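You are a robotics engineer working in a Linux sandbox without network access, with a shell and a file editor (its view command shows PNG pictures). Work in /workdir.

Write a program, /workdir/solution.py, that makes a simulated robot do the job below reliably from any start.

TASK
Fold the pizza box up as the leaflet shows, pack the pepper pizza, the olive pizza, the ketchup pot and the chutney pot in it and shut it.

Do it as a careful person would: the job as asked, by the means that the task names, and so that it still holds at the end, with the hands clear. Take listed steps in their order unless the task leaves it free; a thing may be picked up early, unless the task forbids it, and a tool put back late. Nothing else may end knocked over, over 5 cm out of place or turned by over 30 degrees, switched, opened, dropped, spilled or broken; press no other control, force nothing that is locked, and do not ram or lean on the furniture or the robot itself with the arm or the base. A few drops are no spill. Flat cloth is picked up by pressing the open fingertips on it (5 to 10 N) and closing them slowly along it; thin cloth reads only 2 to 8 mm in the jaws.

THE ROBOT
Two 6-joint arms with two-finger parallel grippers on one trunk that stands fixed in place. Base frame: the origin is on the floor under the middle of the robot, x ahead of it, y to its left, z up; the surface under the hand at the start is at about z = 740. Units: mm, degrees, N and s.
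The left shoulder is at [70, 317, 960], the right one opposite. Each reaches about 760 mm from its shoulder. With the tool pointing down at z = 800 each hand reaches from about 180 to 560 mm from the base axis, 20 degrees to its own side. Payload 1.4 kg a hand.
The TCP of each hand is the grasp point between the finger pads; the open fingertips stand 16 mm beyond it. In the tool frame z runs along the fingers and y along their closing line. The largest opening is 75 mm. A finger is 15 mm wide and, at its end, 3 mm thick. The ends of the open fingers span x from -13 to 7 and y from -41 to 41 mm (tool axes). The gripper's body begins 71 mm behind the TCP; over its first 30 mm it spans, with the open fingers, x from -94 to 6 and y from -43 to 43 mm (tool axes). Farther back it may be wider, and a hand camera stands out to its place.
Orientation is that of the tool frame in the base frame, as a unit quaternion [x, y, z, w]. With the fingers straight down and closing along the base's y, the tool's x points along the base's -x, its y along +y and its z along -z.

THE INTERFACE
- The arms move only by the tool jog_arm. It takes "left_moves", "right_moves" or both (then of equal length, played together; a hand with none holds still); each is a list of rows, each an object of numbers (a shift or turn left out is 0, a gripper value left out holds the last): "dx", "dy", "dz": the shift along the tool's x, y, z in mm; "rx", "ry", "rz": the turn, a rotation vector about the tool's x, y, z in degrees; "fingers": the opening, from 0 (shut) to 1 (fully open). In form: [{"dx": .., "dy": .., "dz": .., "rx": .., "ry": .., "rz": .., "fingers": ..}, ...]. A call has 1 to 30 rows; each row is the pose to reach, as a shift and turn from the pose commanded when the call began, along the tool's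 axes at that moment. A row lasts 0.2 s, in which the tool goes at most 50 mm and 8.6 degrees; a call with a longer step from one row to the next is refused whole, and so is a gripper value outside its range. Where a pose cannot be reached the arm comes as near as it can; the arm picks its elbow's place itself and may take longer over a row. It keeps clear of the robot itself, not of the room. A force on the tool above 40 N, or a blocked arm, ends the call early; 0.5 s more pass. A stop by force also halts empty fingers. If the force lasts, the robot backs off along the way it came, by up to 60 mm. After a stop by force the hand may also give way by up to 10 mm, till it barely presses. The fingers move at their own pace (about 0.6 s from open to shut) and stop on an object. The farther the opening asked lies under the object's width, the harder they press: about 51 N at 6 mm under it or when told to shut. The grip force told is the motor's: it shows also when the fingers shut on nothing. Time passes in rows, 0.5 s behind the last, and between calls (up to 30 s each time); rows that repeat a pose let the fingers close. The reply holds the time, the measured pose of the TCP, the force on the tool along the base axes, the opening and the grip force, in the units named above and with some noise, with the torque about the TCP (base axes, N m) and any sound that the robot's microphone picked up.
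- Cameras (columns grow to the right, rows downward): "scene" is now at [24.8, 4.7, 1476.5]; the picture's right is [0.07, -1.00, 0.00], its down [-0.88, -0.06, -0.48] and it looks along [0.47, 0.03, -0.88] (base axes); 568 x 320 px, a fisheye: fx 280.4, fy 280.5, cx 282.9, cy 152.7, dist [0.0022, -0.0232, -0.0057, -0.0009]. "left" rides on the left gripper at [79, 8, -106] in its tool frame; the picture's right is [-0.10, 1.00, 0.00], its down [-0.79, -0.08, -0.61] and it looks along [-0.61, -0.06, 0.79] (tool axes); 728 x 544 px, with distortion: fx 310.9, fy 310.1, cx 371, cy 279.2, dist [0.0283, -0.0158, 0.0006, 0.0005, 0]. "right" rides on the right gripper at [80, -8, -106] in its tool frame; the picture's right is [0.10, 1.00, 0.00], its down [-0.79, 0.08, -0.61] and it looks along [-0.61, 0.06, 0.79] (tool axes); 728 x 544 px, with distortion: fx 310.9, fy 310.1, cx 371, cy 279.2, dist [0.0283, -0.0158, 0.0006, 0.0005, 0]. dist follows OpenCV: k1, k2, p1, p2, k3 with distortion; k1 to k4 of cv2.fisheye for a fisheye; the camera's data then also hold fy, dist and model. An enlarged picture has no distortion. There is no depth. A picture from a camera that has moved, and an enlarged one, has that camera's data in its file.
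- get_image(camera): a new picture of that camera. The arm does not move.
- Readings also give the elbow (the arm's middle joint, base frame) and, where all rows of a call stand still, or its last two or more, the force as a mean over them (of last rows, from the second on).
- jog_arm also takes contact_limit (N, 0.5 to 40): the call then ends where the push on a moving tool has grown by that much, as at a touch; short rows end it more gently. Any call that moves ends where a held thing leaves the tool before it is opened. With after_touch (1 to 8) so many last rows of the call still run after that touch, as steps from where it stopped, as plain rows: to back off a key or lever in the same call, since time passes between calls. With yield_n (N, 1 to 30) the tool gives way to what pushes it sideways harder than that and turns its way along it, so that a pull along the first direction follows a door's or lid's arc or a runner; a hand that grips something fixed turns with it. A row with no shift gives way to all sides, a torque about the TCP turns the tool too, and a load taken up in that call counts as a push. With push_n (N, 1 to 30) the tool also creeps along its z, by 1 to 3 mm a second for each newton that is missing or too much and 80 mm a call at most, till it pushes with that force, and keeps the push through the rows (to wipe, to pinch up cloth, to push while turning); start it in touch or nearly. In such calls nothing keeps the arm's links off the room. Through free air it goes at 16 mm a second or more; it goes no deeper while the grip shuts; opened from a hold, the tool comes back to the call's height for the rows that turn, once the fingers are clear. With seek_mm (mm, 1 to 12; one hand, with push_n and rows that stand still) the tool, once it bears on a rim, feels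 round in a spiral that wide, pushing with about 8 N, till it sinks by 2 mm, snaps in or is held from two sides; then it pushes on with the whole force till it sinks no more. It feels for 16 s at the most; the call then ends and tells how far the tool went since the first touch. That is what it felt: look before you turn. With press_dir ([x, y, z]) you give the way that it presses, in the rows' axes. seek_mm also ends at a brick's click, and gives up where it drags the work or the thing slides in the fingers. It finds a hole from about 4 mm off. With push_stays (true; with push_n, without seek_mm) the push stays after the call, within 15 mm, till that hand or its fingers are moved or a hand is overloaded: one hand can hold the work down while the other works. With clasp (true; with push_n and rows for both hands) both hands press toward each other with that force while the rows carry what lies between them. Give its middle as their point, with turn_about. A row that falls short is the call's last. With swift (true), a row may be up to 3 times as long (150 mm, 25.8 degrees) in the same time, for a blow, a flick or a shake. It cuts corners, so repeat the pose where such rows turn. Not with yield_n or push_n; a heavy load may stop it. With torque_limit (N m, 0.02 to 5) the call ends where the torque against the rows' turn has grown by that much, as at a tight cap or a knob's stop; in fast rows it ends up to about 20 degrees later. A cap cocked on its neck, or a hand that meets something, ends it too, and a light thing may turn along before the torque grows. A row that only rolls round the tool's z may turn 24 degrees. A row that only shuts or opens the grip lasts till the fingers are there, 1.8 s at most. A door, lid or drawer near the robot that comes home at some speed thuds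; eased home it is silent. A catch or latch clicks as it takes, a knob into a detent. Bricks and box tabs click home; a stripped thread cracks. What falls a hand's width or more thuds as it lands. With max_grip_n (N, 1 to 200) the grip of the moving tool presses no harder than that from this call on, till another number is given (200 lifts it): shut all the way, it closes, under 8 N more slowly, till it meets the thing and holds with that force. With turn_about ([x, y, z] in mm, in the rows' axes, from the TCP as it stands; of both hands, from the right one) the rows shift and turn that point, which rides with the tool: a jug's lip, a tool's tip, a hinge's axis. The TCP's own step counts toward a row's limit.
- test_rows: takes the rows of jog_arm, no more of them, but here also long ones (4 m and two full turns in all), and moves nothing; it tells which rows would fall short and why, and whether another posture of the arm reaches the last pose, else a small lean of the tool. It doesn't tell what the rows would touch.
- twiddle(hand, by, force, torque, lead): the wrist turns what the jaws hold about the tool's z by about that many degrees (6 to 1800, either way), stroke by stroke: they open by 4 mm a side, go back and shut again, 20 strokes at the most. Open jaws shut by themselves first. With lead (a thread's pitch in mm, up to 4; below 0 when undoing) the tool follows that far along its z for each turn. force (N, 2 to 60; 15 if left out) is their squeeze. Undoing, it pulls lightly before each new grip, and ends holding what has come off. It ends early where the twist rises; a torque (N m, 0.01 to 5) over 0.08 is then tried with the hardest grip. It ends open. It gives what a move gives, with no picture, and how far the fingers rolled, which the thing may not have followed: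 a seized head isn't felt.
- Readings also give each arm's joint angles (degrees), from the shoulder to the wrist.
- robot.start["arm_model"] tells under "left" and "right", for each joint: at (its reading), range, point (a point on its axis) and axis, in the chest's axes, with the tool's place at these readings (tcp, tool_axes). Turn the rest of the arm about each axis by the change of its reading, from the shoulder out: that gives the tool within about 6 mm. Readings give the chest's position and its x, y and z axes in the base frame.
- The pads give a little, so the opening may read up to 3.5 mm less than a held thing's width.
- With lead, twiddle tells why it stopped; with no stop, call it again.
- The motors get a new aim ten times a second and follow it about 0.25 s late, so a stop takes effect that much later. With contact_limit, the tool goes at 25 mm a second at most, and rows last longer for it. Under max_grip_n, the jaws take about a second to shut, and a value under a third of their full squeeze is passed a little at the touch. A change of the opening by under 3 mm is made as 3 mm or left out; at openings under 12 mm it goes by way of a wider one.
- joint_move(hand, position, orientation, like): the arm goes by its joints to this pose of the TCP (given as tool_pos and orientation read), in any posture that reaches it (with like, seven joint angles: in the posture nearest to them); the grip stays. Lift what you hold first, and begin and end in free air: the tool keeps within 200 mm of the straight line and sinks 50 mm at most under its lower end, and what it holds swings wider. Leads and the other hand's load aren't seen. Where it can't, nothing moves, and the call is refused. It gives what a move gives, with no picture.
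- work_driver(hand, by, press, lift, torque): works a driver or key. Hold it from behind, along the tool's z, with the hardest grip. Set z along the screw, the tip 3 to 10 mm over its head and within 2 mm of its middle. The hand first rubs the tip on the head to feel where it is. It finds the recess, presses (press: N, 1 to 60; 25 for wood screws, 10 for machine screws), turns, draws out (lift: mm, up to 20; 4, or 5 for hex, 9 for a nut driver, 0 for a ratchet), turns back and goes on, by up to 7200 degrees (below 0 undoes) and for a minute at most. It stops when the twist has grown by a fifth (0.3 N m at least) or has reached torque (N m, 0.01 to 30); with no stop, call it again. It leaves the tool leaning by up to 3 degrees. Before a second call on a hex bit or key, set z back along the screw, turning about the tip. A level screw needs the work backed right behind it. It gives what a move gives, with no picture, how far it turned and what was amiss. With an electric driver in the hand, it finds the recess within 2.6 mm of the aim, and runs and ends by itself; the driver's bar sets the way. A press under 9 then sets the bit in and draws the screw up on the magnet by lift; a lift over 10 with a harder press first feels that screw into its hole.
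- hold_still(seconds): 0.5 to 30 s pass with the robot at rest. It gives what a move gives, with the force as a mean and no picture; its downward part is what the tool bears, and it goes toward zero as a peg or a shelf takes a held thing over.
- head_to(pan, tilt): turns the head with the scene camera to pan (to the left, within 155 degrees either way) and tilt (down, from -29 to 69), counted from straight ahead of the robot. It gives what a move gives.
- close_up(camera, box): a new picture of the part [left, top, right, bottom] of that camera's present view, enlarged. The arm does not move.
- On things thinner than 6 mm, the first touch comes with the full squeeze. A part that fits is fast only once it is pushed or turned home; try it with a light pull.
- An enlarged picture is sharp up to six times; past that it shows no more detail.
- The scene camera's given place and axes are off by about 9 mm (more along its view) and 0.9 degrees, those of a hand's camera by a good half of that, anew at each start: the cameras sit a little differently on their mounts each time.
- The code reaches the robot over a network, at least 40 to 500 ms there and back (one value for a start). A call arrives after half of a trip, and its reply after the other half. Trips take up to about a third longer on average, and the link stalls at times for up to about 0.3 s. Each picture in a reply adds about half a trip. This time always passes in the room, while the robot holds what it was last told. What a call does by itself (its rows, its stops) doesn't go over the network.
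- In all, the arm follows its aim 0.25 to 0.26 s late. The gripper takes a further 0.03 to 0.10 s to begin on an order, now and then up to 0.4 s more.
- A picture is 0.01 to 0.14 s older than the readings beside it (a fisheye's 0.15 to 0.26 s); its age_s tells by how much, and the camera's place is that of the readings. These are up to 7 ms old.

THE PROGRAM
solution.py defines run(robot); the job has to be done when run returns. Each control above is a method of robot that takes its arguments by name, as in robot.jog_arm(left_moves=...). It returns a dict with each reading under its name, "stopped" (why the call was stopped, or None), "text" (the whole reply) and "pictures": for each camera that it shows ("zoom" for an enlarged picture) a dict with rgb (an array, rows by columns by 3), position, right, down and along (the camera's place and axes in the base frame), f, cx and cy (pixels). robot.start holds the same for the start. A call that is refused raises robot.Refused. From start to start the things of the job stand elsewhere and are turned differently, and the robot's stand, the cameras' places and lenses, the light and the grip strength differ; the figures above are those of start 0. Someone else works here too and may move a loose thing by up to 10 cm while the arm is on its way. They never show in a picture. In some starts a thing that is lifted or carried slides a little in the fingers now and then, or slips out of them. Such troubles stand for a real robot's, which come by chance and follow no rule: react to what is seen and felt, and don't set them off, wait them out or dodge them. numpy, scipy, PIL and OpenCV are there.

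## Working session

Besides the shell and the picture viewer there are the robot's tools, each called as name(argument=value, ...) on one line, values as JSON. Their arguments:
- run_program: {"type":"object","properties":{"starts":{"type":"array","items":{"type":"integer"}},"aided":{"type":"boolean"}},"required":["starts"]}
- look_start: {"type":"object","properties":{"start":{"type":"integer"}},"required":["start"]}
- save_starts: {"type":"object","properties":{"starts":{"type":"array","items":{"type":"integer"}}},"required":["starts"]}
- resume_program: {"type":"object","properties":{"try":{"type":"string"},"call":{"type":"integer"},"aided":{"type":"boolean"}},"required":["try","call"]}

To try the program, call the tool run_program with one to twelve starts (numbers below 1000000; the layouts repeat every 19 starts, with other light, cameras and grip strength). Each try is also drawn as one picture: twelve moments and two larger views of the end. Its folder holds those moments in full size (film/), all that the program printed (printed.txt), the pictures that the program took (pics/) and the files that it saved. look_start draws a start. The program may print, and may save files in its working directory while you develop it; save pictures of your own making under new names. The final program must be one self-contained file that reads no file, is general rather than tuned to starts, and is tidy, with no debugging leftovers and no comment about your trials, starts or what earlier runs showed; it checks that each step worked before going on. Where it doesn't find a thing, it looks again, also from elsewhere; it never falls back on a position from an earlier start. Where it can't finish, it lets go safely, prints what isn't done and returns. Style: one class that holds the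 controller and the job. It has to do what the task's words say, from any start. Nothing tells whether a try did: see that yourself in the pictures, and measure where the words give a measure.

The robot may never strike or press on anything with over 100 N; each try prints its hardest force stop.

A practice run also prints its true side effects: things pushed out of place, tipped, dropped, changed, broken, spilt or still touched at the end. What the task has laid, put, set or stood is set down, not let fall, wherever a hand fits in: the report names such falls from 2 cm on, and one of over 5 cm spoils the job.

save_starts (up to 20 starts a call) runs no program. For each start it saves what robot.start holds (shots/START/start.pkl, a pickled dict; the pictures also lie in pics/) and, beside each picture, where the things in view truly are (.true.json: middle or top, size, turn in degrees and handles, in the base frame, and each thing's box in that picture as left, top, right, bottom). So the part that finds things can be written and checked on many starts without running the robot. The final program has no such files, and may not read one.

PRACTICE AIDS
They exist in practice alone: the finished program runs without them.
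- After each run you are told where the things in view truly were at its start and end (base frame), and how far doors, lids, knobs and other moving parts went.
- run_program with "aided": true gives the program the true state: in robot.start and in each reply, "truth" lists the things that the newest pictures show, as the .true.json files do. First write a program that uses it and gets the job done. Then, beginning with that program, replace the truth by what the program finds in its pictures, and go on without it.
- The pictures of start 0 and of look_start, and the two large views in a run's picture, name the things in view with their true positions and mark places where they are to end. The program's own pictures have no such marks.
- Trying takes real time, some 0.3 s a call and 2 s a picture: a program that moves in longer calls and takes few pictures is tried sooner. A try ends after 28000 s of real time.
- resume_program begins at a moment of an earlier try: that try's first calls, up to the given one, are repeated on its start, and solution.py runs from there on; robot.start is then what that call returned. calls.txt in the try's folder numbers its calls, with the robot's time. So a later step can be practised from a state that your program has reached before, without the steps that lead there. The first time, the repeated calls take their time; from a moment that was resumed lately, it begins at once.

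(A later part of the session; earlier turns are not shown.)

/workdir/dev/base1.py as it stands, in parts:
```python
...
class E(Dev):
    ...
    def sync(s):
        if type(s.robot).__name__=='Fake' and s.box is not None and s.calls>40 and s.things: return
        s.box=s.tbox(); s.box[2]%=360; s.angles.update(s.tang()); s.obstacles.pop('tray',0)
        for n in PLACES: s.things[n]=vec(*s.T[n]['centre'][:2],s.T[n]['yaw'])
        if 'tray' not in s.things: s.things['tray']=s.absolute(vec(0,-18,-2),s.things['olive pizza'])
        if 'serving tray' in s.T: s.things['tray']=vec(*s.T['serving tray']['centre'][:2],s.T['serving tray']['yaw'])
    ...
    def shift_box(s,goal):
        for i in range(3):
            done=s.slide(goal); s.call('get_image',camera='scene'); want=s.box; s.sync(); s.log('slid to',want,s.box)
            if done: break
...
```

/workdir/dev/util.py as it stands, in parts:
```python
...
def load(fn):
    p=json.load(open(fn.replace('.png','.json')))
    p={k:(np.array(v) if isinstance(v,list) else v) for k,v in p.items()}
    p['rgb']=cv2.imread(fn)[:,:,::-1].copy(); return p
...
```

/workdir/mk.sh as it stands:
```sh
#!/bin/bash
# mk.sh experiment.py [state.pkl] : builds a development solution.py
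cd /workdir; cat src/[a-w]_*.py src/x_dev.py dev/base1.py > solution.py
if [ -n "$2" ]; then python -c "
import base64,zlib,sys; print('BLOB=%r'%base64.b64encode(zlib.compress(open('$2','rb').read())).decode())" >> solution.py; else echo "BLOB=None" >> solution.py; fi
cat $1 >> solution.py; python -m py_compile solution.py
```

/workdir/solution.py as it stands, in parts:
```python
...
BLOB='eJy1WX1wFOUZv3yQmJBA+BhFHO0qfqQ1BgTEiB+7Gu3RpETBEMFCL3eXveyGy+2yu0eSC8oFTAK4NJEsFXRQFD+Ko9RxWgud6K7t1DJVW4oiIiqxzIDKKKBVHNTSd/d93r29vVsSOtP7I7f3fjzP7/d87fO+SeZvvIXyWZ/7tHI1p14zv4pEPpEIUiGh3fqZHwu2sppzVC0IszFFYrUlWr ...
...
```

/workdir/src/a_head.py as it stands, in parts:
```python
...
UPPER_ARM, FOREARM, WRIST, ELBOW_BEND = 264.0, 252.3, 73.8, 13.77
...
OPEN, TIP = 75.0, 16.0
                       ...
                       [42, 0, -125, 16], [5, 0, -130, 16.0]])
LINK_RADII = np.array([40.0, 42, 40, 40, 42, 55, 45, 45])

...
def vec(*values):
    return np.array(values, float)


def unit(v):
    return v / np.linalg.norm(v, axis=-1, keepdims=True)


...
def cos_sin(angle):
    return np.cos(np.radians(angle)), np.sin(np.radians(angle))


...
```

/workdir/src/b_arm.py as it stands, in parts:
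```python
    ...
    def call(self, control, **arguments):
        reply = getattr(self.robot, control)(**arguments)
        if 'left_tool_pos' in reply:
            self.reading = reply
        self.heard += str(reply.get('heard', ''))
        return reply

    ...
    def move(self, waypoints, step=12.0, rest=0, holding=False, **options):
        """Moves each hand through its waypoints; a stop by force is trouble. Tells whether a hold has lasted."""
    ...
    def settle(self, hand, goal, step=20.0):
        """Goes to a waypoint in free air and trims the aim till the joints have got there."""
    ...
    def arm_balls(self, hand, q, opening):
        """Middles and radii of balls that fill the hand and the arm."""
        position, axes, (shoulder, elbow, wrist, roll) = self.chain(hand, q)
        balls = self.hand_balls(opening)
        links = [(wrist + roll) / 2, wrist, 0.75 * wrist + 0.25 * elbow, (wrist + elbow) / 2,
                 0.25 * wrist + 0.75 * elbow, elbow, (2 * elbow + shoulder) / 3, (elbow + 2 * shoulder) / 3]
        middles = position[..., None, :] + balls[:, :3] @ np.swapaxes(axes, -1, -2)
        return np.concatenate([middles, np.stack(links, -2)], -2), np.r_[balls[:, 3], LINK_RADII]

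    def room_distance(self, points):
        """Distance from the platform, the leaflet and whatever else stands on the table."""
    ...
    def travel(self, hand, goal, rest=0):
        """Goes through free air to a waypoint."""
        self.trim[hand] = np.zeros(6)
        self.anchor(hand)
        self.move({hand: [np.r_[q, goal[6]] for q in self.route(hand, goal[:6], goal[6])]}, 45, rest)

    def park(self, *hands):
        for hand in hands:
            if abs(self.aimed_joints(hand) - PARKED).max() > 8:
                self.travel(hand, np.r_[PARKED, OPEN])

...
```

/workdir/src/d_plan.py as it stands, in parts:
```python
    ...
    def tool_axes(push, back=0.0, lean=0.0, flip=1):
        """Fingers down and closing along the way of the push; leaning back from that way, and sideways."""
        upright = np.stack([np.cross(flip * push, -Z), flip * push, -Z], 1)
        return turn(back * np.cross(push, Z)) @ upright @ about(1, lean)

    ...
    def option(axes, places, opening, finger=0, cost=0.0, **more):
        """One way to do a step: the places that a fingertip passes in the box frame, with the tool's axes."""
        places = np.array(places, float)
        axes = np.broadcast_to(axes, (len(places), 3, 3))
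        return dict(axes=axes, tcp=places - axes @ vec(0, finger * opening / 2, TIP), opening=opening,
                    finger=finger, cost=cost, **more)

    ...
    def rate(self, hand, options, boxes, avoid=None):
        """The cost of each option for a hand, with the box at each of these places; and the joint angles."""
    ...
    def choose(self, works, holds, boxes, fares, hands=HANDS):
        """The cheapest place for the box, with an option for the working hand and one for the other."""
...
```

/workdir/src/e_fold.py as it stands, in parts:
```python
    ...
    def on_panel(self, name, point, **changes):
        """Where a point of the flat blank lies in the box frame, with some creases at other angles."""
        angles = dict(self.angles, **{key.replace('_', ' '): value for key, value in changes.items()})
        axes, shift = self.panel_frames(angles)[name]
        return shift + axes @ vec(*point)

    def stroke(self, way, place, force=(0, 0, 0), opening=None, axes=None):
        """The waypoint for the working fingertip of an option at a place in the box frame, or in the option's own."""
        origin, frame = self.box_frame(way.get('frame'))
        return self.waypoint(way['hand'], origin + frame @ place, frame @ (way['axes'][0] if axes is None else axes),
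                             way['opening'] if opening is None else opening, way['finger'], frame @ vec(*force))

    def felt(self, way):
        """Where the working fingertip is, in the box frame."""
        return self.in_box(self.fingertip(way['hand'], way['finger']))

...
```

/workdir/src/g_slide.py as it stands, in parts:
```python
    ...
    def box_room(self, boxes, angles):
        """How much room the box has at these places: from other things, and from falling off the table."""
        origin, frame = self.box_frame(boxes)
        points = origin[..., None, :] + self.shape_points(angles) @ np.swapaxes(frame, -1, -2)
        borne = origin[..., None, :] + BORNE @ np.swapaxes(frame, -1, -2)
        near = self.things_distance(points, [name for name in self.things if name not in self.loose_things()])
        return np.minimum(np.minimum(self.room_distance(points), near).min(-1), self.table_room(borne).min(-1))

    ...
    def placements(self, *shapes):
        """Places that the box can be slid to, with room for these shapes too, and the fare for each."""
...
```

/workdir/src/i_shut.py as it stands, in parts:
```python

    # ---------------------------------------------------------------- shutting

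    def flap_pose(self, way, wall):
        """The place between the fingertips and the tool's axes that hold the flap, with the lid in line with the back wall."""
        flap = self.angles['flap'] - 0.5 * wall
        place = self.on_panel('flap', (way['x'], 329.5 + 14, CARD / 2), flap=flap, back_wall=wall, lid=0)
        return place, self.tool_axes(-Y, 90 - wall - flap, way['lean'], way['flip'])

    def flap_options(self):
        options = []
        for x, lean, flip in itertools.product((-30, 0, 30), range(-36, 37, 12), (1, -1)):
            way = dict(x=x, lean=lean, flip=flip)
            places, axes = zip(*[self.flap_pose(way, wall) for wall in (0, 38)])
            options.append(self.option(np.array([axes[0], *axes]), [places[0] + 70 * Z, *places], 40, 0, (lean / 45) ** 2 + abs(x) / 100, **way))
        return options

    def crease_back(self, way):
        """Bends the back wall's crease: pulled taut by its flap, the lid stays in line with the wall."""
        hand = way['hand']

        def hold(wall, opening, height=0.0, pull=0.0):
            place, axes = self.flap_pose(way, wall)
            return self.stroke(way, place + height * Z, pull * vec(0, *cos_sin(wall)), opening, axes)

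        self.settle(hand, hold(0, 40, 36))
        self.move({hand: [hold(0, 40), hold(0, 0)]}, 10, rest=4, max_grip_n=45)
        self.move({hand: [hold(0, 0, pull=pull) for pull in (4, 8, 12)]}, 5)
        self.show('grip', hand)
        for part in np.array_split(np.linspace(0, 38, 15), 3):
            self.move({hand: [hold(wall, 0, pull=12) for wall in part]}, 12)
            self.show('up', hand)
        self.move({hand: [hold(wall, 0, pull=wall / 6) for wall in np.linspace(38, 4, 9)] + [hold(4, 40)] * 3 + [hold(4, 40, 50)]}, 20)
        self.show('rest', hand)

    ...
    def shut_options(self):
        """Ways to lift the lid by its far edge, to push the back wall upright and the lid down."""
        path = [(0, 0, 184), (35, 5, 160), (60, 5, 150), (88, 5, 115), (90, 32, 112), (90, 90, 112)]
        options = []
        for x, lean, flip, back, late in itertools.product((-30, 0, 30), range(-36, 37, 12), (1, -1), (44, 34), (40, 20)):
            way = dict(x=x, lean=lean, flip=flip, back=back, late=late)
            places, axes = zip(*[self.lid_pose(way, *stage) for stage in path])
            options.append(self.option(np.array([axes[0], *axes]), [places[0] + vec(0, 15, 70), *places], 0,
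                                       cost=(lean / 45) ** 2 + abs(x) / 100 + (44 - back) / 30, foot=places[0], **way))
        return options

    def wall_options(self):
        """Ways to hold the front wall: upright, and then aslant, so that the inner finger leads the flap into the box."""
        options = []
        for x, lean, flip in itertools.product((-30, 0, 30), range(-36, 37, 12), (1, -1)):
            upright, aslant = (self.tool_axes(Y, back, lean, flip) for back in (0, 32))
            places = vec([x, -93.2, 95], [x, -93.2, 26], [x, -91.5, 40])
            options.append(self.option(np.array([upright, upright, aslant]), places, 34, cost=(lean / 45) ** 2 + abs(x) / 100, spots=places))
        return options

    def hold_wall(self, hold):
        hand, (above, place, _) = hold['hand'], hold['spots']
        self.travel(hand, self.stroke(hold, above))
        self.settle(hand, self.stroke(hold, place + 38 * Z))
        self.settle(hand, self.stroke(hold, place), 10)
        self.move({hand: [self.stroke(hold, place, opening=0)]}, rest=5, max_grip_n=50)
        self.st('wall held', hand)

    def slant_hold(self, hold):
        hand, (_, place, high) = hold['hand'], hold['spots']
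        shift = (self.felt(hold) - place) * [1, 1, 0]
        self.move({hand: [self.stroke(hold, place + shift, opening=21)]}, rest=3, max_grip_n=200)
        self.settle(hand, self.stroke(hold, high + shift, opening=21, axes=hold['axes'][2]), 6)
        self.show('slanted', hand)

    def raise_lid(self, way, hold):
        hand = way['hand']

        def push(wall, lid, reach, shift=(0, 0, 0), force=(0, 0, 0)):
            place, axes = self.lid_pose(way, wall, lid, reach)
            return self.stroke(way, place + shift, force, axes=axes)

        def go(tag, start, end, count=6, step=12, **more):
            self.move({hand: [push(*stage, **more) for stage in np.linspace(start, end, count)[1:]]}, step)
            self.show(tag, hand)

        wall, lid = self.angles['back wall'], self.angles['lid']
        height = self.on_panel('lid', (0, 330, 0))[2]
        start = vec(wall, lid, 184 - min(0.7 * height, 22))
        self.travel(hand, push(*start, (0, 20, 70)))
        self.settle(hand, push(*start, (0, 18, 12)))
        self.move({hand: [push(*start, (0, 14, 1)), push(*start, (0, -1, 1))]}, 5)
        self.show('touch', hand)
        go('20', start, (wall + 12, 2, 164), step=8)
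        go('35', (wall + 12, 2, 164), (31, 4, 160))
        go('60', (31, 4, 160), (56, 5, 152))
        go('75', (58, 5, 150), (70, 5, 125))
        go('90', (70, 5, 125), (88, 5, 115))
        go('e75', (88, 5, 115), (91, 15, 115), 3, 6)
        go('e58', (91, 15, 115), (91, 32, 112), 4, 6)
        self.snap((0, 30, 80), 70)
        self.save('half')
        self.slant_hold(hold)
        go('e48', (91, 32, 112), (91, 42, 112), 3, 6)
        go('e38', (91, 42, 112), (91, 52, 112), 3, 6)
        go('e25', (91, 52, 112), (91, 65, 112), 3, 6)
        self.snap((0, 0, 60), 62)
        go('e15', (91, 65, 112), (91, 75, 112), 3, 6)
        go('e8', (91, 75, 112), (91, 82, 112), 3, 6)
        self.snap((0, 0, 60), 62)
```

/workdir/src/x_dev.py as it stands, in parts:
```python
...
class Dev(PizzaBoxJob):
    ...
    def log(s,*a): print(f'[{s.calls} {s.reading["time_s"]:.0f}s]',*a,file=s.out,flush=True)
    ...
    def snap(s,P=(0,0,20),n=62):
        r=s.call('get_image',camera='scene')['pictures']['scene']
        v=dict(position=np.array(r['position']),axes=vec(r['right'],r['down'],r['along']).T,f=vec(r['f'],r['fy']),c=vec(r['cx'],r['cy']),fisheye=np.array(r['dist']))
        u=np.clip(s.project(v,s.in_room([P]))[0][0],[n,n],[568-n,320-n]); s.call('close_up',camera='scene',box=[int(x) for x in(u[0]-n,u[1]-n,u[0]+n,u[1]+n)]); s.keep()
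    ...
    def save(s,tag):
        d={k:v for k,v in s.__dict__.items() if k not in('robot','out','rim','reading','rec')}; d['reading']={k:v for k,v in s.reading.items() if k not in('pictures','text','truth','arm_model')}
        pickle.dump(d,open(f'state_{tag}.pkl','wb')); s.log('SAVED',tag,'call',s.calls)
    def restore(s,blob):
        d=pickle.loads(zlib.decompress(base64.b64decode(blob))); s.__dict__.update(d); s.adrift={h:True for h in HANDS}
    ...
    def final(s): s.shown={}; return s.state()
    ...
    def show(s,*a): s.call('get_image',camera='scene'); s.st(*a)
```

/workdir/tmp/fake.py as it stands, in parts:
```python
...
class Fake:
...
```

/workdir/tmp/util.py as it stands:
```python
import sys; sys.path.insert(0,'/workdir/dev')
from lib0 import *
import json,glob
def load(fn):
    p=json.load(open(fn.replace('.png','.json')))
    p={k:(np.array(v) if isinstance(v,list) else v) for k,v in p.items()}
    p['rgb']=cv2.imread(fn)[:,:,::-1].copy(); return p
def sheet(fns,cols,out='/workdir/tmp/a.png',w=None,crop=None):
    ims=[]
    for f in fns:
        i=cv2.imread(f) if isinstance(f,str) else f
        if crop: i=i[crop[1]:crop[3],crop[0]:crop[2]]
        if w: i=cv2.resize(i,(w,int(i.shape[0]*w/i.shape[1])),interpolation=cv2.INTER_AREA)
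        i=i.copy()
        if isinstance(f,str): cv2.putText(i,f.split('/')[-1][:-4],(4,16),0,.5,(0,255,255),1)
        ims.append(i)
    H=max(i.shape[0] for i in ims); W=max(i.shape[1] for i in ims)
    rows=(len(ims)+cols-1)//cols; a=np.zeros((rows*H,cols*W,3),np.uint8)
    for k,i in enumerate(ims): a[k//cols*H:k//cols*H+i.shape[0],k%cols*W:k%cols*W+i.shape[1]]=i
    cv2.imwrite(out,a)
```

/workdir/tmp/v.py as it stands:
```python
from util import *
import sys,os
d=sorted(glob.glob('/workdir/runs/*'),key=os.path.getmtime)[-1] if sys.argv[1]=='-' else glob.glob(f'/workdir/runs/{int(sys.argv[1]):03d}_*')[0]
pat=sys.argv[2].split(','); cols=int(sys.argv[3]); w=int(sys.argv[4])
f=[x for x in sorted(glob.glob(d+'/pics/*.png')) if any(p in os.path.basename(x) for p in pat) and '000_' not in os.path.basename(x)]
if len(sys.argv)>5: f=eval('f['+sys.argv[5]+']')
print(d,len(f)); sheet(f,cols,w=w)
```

View /workdir/tmp/a.png

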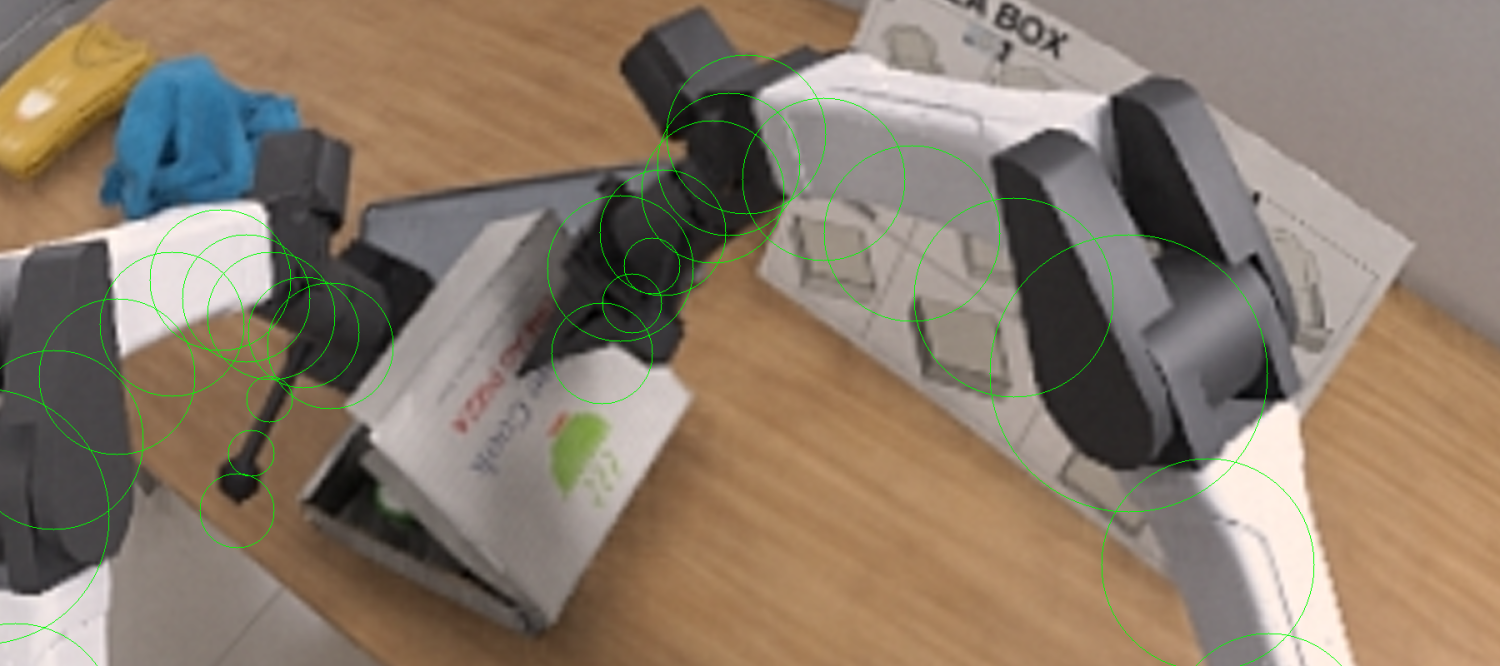

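```bash
cd /workdir; python - <<'E'
s=open('src/b_arm.py').read()
a=s.index("        links = [(wrist + roll) / 2"); b=s.index("        middles = position[..., None, :]")
s=s[:a]+'''        across = unit(np.cross(wrist - elbow, elbow - shoulder))
        knee = elbow + 58 * np.cross(across, wrist - elbow) / FOREARM + 14 * (wrist - elbow) / FOREARM
        links = [roll + 62 * np.cross(across, roll - wrist) / WRIST, (wrist + roll) / 2, wrist, 0.75 * wrist + 0.25 * knee,
                 (wrist + knee) / 2, 0.25 * wrist + 0.75 * knee, knee, elbow, (2 * elbow + shoulder) / 3, (elbow + 2 * shoulder) / 3]
'''+s[b:]
open('src/b_arm.py','w').write(s)
s=open('src/a_head.py').read()
s=s.replace("LINK_RADII = np.array([40.0, 42, 40, 40, 42, 55, 45, 45])","LINK_RADII = np.array([36.0, 40, 42, 38, 38, 40, 48, 52, 45, 45])")
open('src/a_head.py','w').write(s)
s=open('src/g_slide.py').read()
s=s.replace("np.minimum(self.room_distance(points), near)","np.minimum(self.room_distance(points - 6 * Z), near)")
open('src/g_slide.py','w').write(s)

s=open('src/i_shut.py').read()
s=s.replace("self.angles['flap'] - 0.5 * wall","self.angles['flap'] - 0.6 * wall")
s=s.replace("for wall in (0, 38)])","for wall in (0, 66)])")
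s=s.replace("for pull in (4, 8, 12)]","for pull in (4, 7, 10)]")
s=s.replace("np.array_split(np.linspace(0, 38, 15), 3)","np.array_split(np.linspace(0, 66, 24), 4)")
s=s.replace("hold(wall, 0, pull=12) for wall in part","hold(wall, 0, pull=np.interp(wall, [30, 66], [10, 5])) for wall in part")
s=s.replace("""        self.move({hand: [hold(wall, 0, pull=wall / 6) for wall in np.linspace(38, 4, 9)] + [hold(4, 40)] * 3 + [hold(4, 40, 50)]}, 20)""",
"""        self.call('hold_still', seconds=10)
        self.move({hand: [hold(wall, 0, pull=wall / 20) for wall in np.linspace(66, 26, 9)] + [hold(26, 40)] * 3 + [hold(26, 40, 50)]}, 20)""")
a=s.index("        height = self.on_panel('lid', (0, 330, 0))[2]"); b=s.index("        go('90'")
s=s[:a]+'''        start = vec(wall, lid, 184 - min(0.8 * self.on_panel('lid', (0, 330, 0))[2], 32))
        self.travel(hand, push(*start, (0, 25, 70)))
        self.settle(hand, push(*start, (0, 22, 5)))
        self.move({hand: [push(*start, (0, 2, 0))]}, 5)
        self.show('touch', hand)
        go('45', start, (45, 2, start[2] + 3))
        go('60', (45, 2, start[2] + 3), (58, 3, 150))
        go('75', (60, 3, 150), (72, 4, 130))
'''+s[b:]
s=s.replace("go('90', (70, 5, 125), (88, 5, 115))","go('90', (72, 4, 130), (88, 5, 115))")
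s=s.replace("path = [(0, 0, 184), (35, 5, 160),","path = [(15, 0, 152), (40, 2, 155),")
s=s.replace(" + (44 - back) / 30, foot=places[0], **way))"," + (44 - back) / 30, **way))")
open('src/i_shut.py','w').write(s)
E
cat > dev/h5.py <<'E'
def run(robot):
    s=E(robot); s.restore(BLOB); s.sync()
    o=s.shut_options(); c=s.wall_options(); fo=s.flap_options(); sh=[{**s.angles,'back wall':a} for a in(15,30,50,75)]
    b,f=s.placements(*sh); f=f+s.rate('right',fo,b)[0].min(1); r=s.choose(o,c,b,f,['right']); s.log('plan',r[:2])
    if abs(r[1]-s.box).max()>1: s.shift_box(r[1])
    s.save('packed')
    r=s.choose(o,c,s.box[None],np.zeros(1),['right']); w=r[2]; h=r[3]; s.log('plan',r[:2],{k:r[2][k] for k in('hand','x','lean','flip','back','late')},h['spots'][0],h['axes'][0][:,2])
    r=s.choose(fo,[dict(h,axes=h['axes'][:2],tcp=h['tcp'][:2])],s.box[None],np.zeros(1),['right']); g=r[2]; s.log('plan',r[:2],{k:r[2][k] for k in('hand','x','lean','flip')})
    s.park(w['hand']); s.w=w; s.h=h
    s.hold_wall(h); s.save('caged')
    try:
        s.travel('right',s.stroke(g,g['tcp'][0]+g['axes'][0]@vec(0,0,TIP))); s.crease_back(g); s.sync(); s.save('creased')
        s.raise_lid(w,h)
    except Trouble as e: print(e)
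    s.save('lowered'); print(s.final())
E
./mk.sh dev/h5.py runs/043_start8/state_packed.pkl; cd tmp; python fake.py 8 | cut -c1-250
```

```text
Traceback (most recent call last):
  File "/workdir/tmp/fake.py", line 37, in <module>
    sol.run(f); os.system('grep -E "plan" log.txt; tail -1 log.txt')
    ~~~~~~~^^^
  File "/workdir/solution.py", line 1437, in run
    if abs(r[1]-s.box).max()>1: s.shift_box(r[1])
           ~^^^
IndexError: tuple index out of range
```

```bash
cd /workdir/tmp; cat > t1.py <<'E'
import fake,pickle,numpy as np
from fake import sol
d=pickle.load(open('/workdir/runs/043_start8/state_packed.pkl','rb'))
f=fake.Fake(8); f.r=dict(d['reading']); f.p=dict(d['aim'])
s=sol.E(f); s.__dict__.update(d)
o=s.shut_options(); c=s.wall_options(); fo=s.flap_options(); sh=[{**s.angles,'back wall':a} for a in(15,30,50,75)]
print(s.box_room(s.box,s.angles),len(s.placements()[0]))
b,f=s.placements(*sh); print(len(b))
if len(b):
  A=[s.rate(h,x,b)[0].min(1) for h,x in(('right',fo),('left',fo),('right',o),('left',c),('right',c))]
  print(np.c_[b,f,np.array(A).T][:40])
E
python t1.py
```

```text
19.318573902962044 96
4
[[437.   51.  151.    1.9   inf   inf   inf   0.1   inf]
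 [437.   81.  151.    2.    inf   inf   0.8   0.1   inf]
 [467.   81.  151.    2.    inf   inf   0.3   0.1   inf]
 [467.  111.  151.    2.1   inf   inf   0.3   0.1   inf]]
```

```bash
cd /workdir; python - <<'E'
s=open('src/i_shut.py').read()
s=s.replace("self.angles['flap'] - 0.6 * wall","self.angles['flap'] - way['unfold'] * wall")
s=s.replace("""        for x, lean, flip in itertools.product((-30, 0, 30), range(-36, 37, 12), (1, -1)):
            way = dict(x=x, lean=lean, flip=flip)
""","""        for x, lean, flip, unfold in itertools.product((-30, 0, 30), range(-36, 37, 12), (1, -1), (0.7, 0.85, 1)):
            way = dict(x=x, lean=lean, flip=flip, unfold=unfold)
""")
s=s.replace("(lean / 45) ** 2 + abs(x) / 100, **way))\n        return options\n\n    def crease_back","(lean / 45) ** 2 + abs(x) / 100 + 2 * (unfold - 0.7), **way))\n        return options\n\n    def crease_back")
s=s.replace("66","62")
open('src/i_shut.py','w').write(s)
E
sed -i "s/('hand','x','lean','flip')})/('hand','x','lean','flip','unfold')})/" dev/h5.py
./mk.sh dev/h5.py runs/043_start8/state_packed.pkl; cd tmp; python t1.py;  python fake.py 8 | cut -c1-250
```

```text
19.318573902962044 96
4
[[437.   51.  151.    1.9   1.2   inf   inf   0.1   inf]
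 [437.   81.  151.    2.    1.1   inf   0.8   0.1   inf]
 [467.   81.  151.    2.    0.6   inf   0.3   0.1   inf]
 [467.  111.  151.    2.1   0.6   inf   0.3   0.1   inf]]
[854 1566s] plan (np.float64(3.0938407174144005), array([467.,  81., 151.]))
[865 1585s] plan (np.float64(0.39855417350174843), array([467.,  81., 151.])) {'hand': 'right', 'x': -30, 'lean': 0, 'flip': 1, 'back': 44, 'late': 40} [  0.  -93.2  95. ] [-0.2  0.  -1. ]
[865 1585s] plan (np.float64(0.7163976550237634), array([467.,  81., 151.])) {'hand': 'right', 'x': 0, 'lean': 0, 'flip': 1, 'unfold': 1}
[925 1648s] SAVED lowered call 925
LBE=86 LS=91 LW=86 RFE=90 RBE=85 RS=92 RW=92 FW=90 WT=81 LFE=90 IW=98 F=82 box[347.  -9. 136.]
```

resume_program(try="043_start8", call=854, aided=true)

```text
start 8: the program ran to its end; ended at 1643 s after 42 calls; force stops 0; side effects: box front is still touched; box inner is still touched; picture: runs/050_start8/film.png
truly, at the start (base frame, mm): pizza box middle [340.0, -9.0, 741.0], turned 137.0 degrees; pepper pizza middle [720.0, -13.0, 755.0], turned 178.0 degrees; pizza box inside top [338.0, -10.0, 743.0], turned 137.0 degrees; olive pizza middle [719.0, 73.0, 755.0], turned -178.0 degrees; ketchup pot middle [757.0, 181.0, 760.0], turned -180.0 degrees; chutney pot middle [681.0, 181.0, 760.0], turned -180.0 degrees; pizza box back wall middle [256.0, -98.0, 741.0], turned to -0.0 degrees (shut 90.0, open 0.0); pizza box left back ear middle [349.0, -184.0, 741.0], turned to 0.0 degrees (shut 90.0, open 0.0); pizza box left side middle [432.0, -96.0, 741.0], turned to 0.0 degrees (shut 90.0, open 0.0); pizza box lid middle [177.0, -183.0, 741.0], turned to 0.0 degrees (shut 90.0, open 0.0); pizza box left lid wing middle [259.0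, -265.0, 741.0], turned to 0.0 degrees (shut 90.0, open 0.0); pizza box right front ear middle [331.0, 167.0, 741.0], turned to -0.0 degrees (shut 90.0, open 0.0); pizza box right back ear middle [164.0, -11.0, 741.0], turned to 0.0 degrees (shut 90.0, open 0.0); pizza box right side middle [247.0, 77.0, 741.0], turned to 0.0 degrees (shut 90.0, open 0.0); pizza box right lid wing middle [89.0, -106.0, 741.0], turned to 0.0 degrees (shut 90.0, open 0.0); box leaflet middle [530.0, -304.0, 873.0], turned -144.0 degrees
truly, at the end (base frame, mm): pizza box middle [466.0, 72.0, 741.0], turned 150.0 degrees; pepper pizza middle [466.0, 28.0, 754.0], turned 149.0 degrees; pizza box inside top [465.0, 70.0, 743.0], turned 150.0 degrees; olive pizza middle [507.0, 92.0, 754.0], turned 151.0 degrees; ketchup pot middle [389.0, 81.0, 759.0], turned 147.0 degrees; chutney pot middle [431.0, 134.0, 759.0], turned 116.0 degrees; pizza box wall top middle [512.0, 153.0, 792.0], turned to 83.0 degrees (shut 90.0, open 0.0); pizza box inner wall middle [510.0, 150.0, 768.0], turned to 97.4 degrees (shut 90.0, open 0.0); pizza box lid flap middle [302.0, -217.0, 814.0], turned to 53.7 degrees (shut 90.0, open 0.0); pizza box left front ear middle [574.0, 118.0, 766.0], turned to 89.6 degrees (shut 90.0, open 0.0); pizza box right front ear middle [449.0, 188.0, 767.0], turned to 89.6 degrees (shut 90.0, open 0.0); pizza box left side middle [554.0, 22.0, 767.0], turned to 91.1 degrees (shut 90.0, open 0.0); pizza box right side middle [377.0, 122.0, 767.0], turned to 89.9 degrees (shut 90.0, open 0.0); pizza box lid middle [350.0, -132.0, 775.0], turned to -2.4 degrees (shut 90.0, open 0.0); pizza box left lid wing middle [437.0, -180.0, 794.0], turned to 85.5 degrees (shut 90.0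, open 0.0); pizza box right lid wing middle [267.0, -84.0, 795.0], turned to 91.7 degrees (shut 90.0, open 0.0)
truly, parts that move: pizza box back wall turns from 90 (shut) to 0 (open) degrees: -0 at the start, -0.4 to -0 on the way, -0.4 at the end; pizza box left back ear turns from 90 (shut) to 0 (open) degrees: 0 at the start, 0 to 88 on the way, 86.7 at the end; pizza box left side turns from 90 (shut) to 0 (open) degrees: 0 at the start, 0 to 91.4 on the way, 91.1 at the end; pizza box lid turns from 90 (shut) to 0 (open) degrees: 0 at the start, -2.4 to 12.2 on the way, -2.4 at the end; pizza box left lid wing turns from 90 (shut) to 0 (open) degrees: 0 at the start, 0 to 85.5 on the way, 85.5 at the end; pizza box right front ear turns from 90 (shut) to 0 (open) degrees: -0 at the start, -0 to 89.6 on the way, 89.6 at the end; pizza box right back ear turns from 90 (shut) to 0 (open) degrees: 0 at the start, 0 to 87.1 on the way, 85.4 at the end; pizza box right side turns from 90 (shut) to 0 (open) degrees: 0 at the start, 0 to 91.5 on the way, 89.9 at the end
the arm was stopped: stopped in row 2 (right hand): the arm was blocked (forearm on something outside); the commanded pose is now the measured one
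LBE=87 LS=91 L=-2 LW=86 RFE=90 RBE=85 RS=90 RW=92 FW=90 WT=83 LFE=90 IW=97 F=54 box[466.  72. 150.]
```

```bash
cd /workdir; tmp/l 050 | grep -v -E "plan|True|grasp|set l"; cd tmp; python v.py 50 zoom 3 520 -3:
```

```text
866 slid l [100.9 -55.4 32.8] F [-2.1 0.3 -3.1] w 2.4 g 25.0 box[468 76 151] tilt1
868 slid to [467 81 151] [468 76 151]
868 SAVED packed call 868
874 wall held l [-2 -94.5 25.5] F [-4.6 -1.8 2.3] w 8.9 g 49.9 box[467 74 150]
874 SAVED caged call 874
882 grip r [1.4 338.8 14.4] F [1.4 -2.8 4] w 2.2 g 45.4 WT=82 box[465 71 150]
884 up r [2.1 339.8 65.6] F [-2.1 -4.1 -4.5] w 2.2 g 45.8 L=4 F=72 box[461 65 150] tilt2
886 up r [3.5 319.7 126.6] F [-1.5 -0.4 -5.3] w 2.2 g 45.5 L=10 F=58 box[461 64 150] tilt4
888 up r [2.3 279.6 181.1] F [3.5 5.2 -3] w 2.2 g 46.5 L=12 F=42 box[461 65 150] tilt3
890 up r [0.7 217.9 221.1] F [3.7 6.9 -3.3] w 2.2 g 45.9 F=22 box[463 69 150] tilt1
893 rest r [-4.4 302.5 165.1] F [0.2 -1 -3.3] w 40.2 g 0.0 L=-1 F=54 box[466 71 150]
893 SAVED creased call 893
896 STOPPED stopped in row 2 (right hand): the arm was blocked (forearm on something outside)
896 KEY jog_arm the right forearm leant on something, up to 15 N 
896 KEY jog_arm stops so far 1
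896 KEY jog_arm stopped in row 2 (right hand) the arm was blocked (forearm on something outside)
896 SAVED lowered call 896

/workdir/runs/050_start8 0Traceback (most recent call last):
  File "/workdir/tmp/v.py", line 7, in <module>
    print(d,len(f)); sheet(f,cols,w=w)
                     ~~~~~^^^^^^^^^^^^
  File "/workdir/tmp/util.py", line 17, in sheet
    H=max(i.shape[0] for i in ims); W=max(i.shape[1] for i in ims)
ValueError: max() iterable argument is empty
```

View /workdir/tmp/a.png

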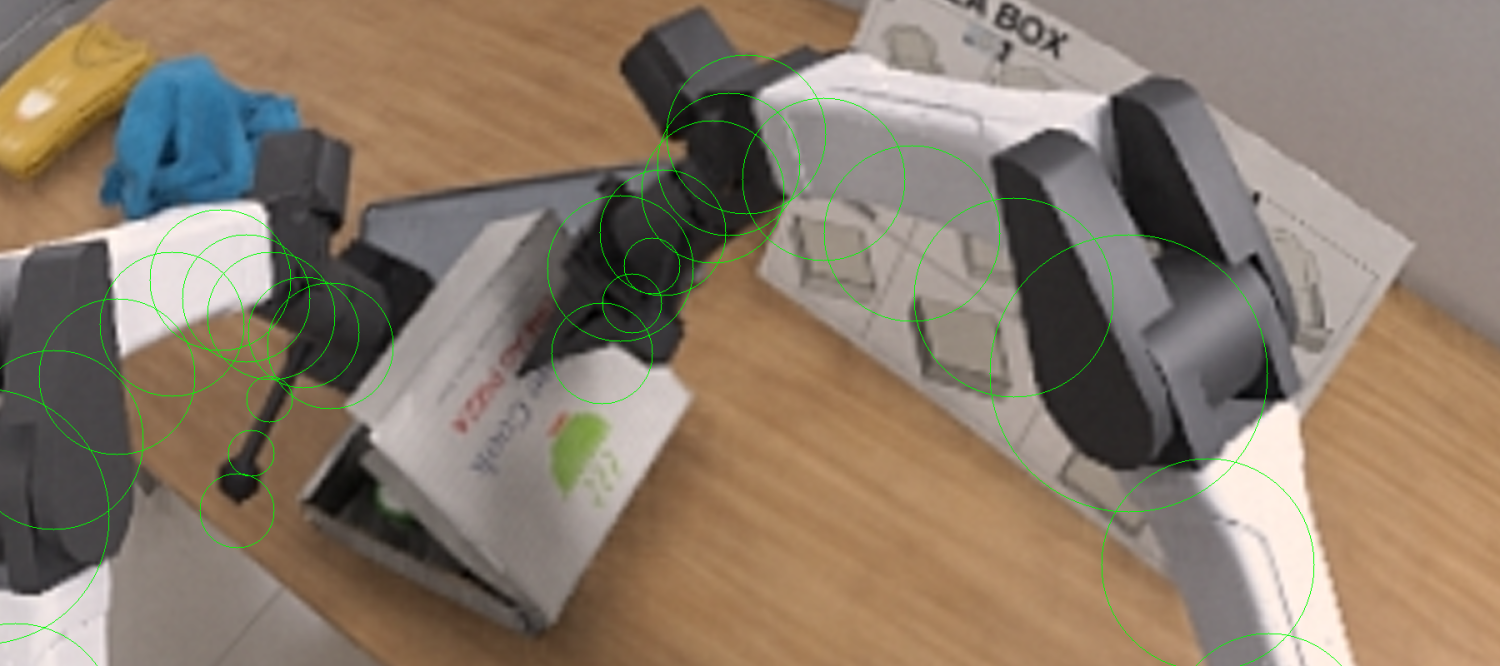

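```bash
cd /workdir
cp src/i_shut.py dev/i_shut_T.py
python - <<'E'
s=open('src/i_shut.py').read()
a=s.index('    def wall_options'); b=s.index('    def raise_lid')
mid=s[a:b].replace("[x, -93.2, 26]","[x, -93.2, 20]").replace("place + 38 * Z","place + 44 * Z").replace("max_grip_n=50","max_grip_n=60")
mid=mid.replace("self.show('slanted', hand)","self.show('slanted', hand)")
new='''
    # ---------------------------------------------------------------- shutting

    def lid_pose(self, way, wall, lid, reach):
        """The place of the shut fingertips and the tool's axes that push the lid so far from its crease."""
        swing = wall + lid
        back = np.interp(swing, [0, 60, 100, 130], [way['back'], 46, 46, 38])
        axes = self.tool_axes(-Y, back, way['lean'], way['flip'])
        on_face, corner = (self.on_panel('lid', (way['x'], 146.7 + s, -2), back_wall=wall, lid=lid) for s in (reach, 184))
        if swing < 62:
            return corner + (184 - reach) * self.tool_axes(-Y, back - 14)[:, 2], axes
        return on_face, axes

    def shut_options(self):
        """Ways to lift the lid by its far edge, to push the back wall upright and the lid down."""
        path = [(0, 0, 184), (5, 35, 160), (6, 72, 125), (0, 78, 3), (90, 40, 10), (90, 90, 112)]
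        options = []
        for x, lean, flip, back in itertools.product((-30, 0, 30), range(-36, 37, 12), (1, -1), (44, 34, 24)):
            way = dict(x=x, lean=lean, flip=flip, back=back)
            places, axes = zip(*[self.lid_pose(way, *stage) for stage in path])
            options.append(self.option(np.array([axes[0], *axes]), [places[0] + vec(0, 15, 70), *places], 0,
                                       cost=(lean / 45) ** 2 + abs(x) / 100 + (44 - back) / 30, foot=places[0], **way))
        return options

'''+mid+'''    def raise_lid(self, way, hold):
        hand = way['hand']

        def push(wall, lid, reach, shift=(0, 0, 0), force=(0, 0, 0)):
            place, axes = self.lid_pose(way, wall, lid, reach)
            return self.stroke(way, place + shift, force, axes=axes)

        def go(tag, start, end, count=6, step=12, **more):
            self.move({hand: [push(*stage, **more) for stage in np.linspace(start, end, count)[1:]]}, step)
            self.show(tag, hand)

        self.travel(hand, push(0, 0, 184, (0, 15, 70)))
        self.settle(hand, push(0, 0, 184, (0, 14, 14)))
        self.move({hand: [push(0, 0, 184, (0, 14, 2)), push(0, 0, 184, (0, 2, 3)), push(0, 0, 184, (0, 2, 3), (0, -5, 0))]}, 5)
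        go('4', (0, 0, 181), (1, 3, 181), 3, 5, force=(0, -4, 1))
        go('16', (1, 3, 181), (4, 12, 170), 5, 8, force=(0, -2, 1))
        go('40', (4, 12, 170), (5, 35, 160))
        go('60', (5, 35, 160), (6, 54, 145))
        go('75', (6, 56, 145), (5, 70, 110))
        go('low', (5, 70, 110), (0, 72, 30), 4)
        self.settle(hand, push(0, 78, 3, (0, 9, 5)), 8)
        self.move({hand: [push(0, 78, 3, (0, 7, -3)), push(0, 78, 3, (0, -1, -3))]}, 4)
        self.show('crease', hand)
        self.snap((0, 90, 60), 70)
        self.save('crease')
        self.push_wall(way, hold)

    def push_wall(self, way, hold):
        hand = way['hand']
        shift = (self.felt(way) - self.lid_pose(way, 0, 78, 2)[0]) * [0, 1, 0]
        held = self.felt(hold)

        def push(wall, inward, lift):
            c, s = cos_sin(wall)
            place = vec(way['x'], 96.6 + 53.5 * c + 1.5 * s, 1.5 + (53.5 - 4 * s) * s)
            return self.stroke(way, place + shift, vec(0, -inward * c - lift * s, lift * c - inward * s), axes=self.lid_pose(way, wall, 40, 0)[1])

        def brace(force):
            return self.stroke(hold, held, force * Y, 0, self.tool_axes(Y, -force / 3, hold['lean'], hold['flip']))

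        self.move({hand: [push(0, force, 0) for force in (4, 8, 11)], hold['hand']: [brace(force) for force in (4, 8, 11)]}, 5)
        self.show('pushed', hand)
        for part in np.array_split(np.linspace(0, 54, 18), 3):
            self.move({hand: [push(wall, 11 - wall / 14, min(2 + wall / 3, 6)) for wall in part]}, 5)
            self.show(f'wall {part[-1]:.0f}', hand)
        self.snap((0, 90, 60), 70)
        self.slant_hold(hold)
        self.move({hand: [push(wall, 7 - (wall - 54) / 9, 4) for wall in np.linspace(57, 90, 10)]}, 5)
        self.show('wall 90', hand)
        self.snap((0, 30, 60), 70)
        self.save('upright')
        axes = self.lid_pose(way, 90, 40, 0)[1]
        for y, z in ((95, 62), (80, 75), (60, 78), (30, 78), (-15, 75), (-15, 66)):
            self.move({hand: [self.stroke(way, vec(way['x'], y, z) + shift, (0, -2, -1), axes=axes)]}, 5)
            self.show(f'over {y}', hand)
            if y in (60, -15): self.snap((0, 0, 60), 62)
'''
new=new.replace("abs(x) / 100, spots=places))","abs(x) / 100, spots=places, lean=lean, flip=flip))")
open('src/i_shut.py','w').write(new)
E
cat > dev/h5.py <<'E'
def run(robot):
    s=E(robot); s.restore(BLOB); s.sync()
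    o=s.shut_options(); c=s.wall_options(); sh=[{**s.angles,'lid':a} for a in(15,30,50,75)]
    b,f=s.placements(*sh); r=s.choose(o,c,b,f,['right']); s.log('plan',r[:2])
    if abs(r[1]-s.box).max()>1: s.shift_box(r[1])
    s.save('packed')
    r=s.choose(o,c,s.box[None],np.zeros(1),['right']); w=r[2]; h=r[3]; s.log('plan',r[:2],{k:r[2][k] for k in('hand','x','lean','flip','back')},h['spots'][0],h['axes'][0][:,2])
    s.park(w['hand']); s.w=w; s.h=h
    s.hold_wall(h); s.save('caged')
    try: s.raise_lid(w,h)
    except Trouble as e: print(e)
    s.save('lowered'); print(s.final())
E
./mk.sh dev/h5.py runs/050_start8/state_packed.pkl; cd tmp; python fake.py 8 | cut -c1-250
```

```text
[868 1591s] plan (np.float64(0.9784155327853085), array([468.,  76., 151.]))
[868 1591s] plan (np.float64(0.9784155327853085), array([468.,  76., 151.])) {'hand': 'right', 'x': 0, 'lean': 12, 'flip': 1, 'back': 24} [  0.  -93.2  95. ] [-0.2  0.  -1. ]
[933 1649s] SAVED lowered call 933
LBE=86 LS=91 LW=86 RFE=90 RBE=85 RS=90 RW=92 FW=90 WT=81 LFE=90 IW=98 F=82 box[468.  76. 151.]
```

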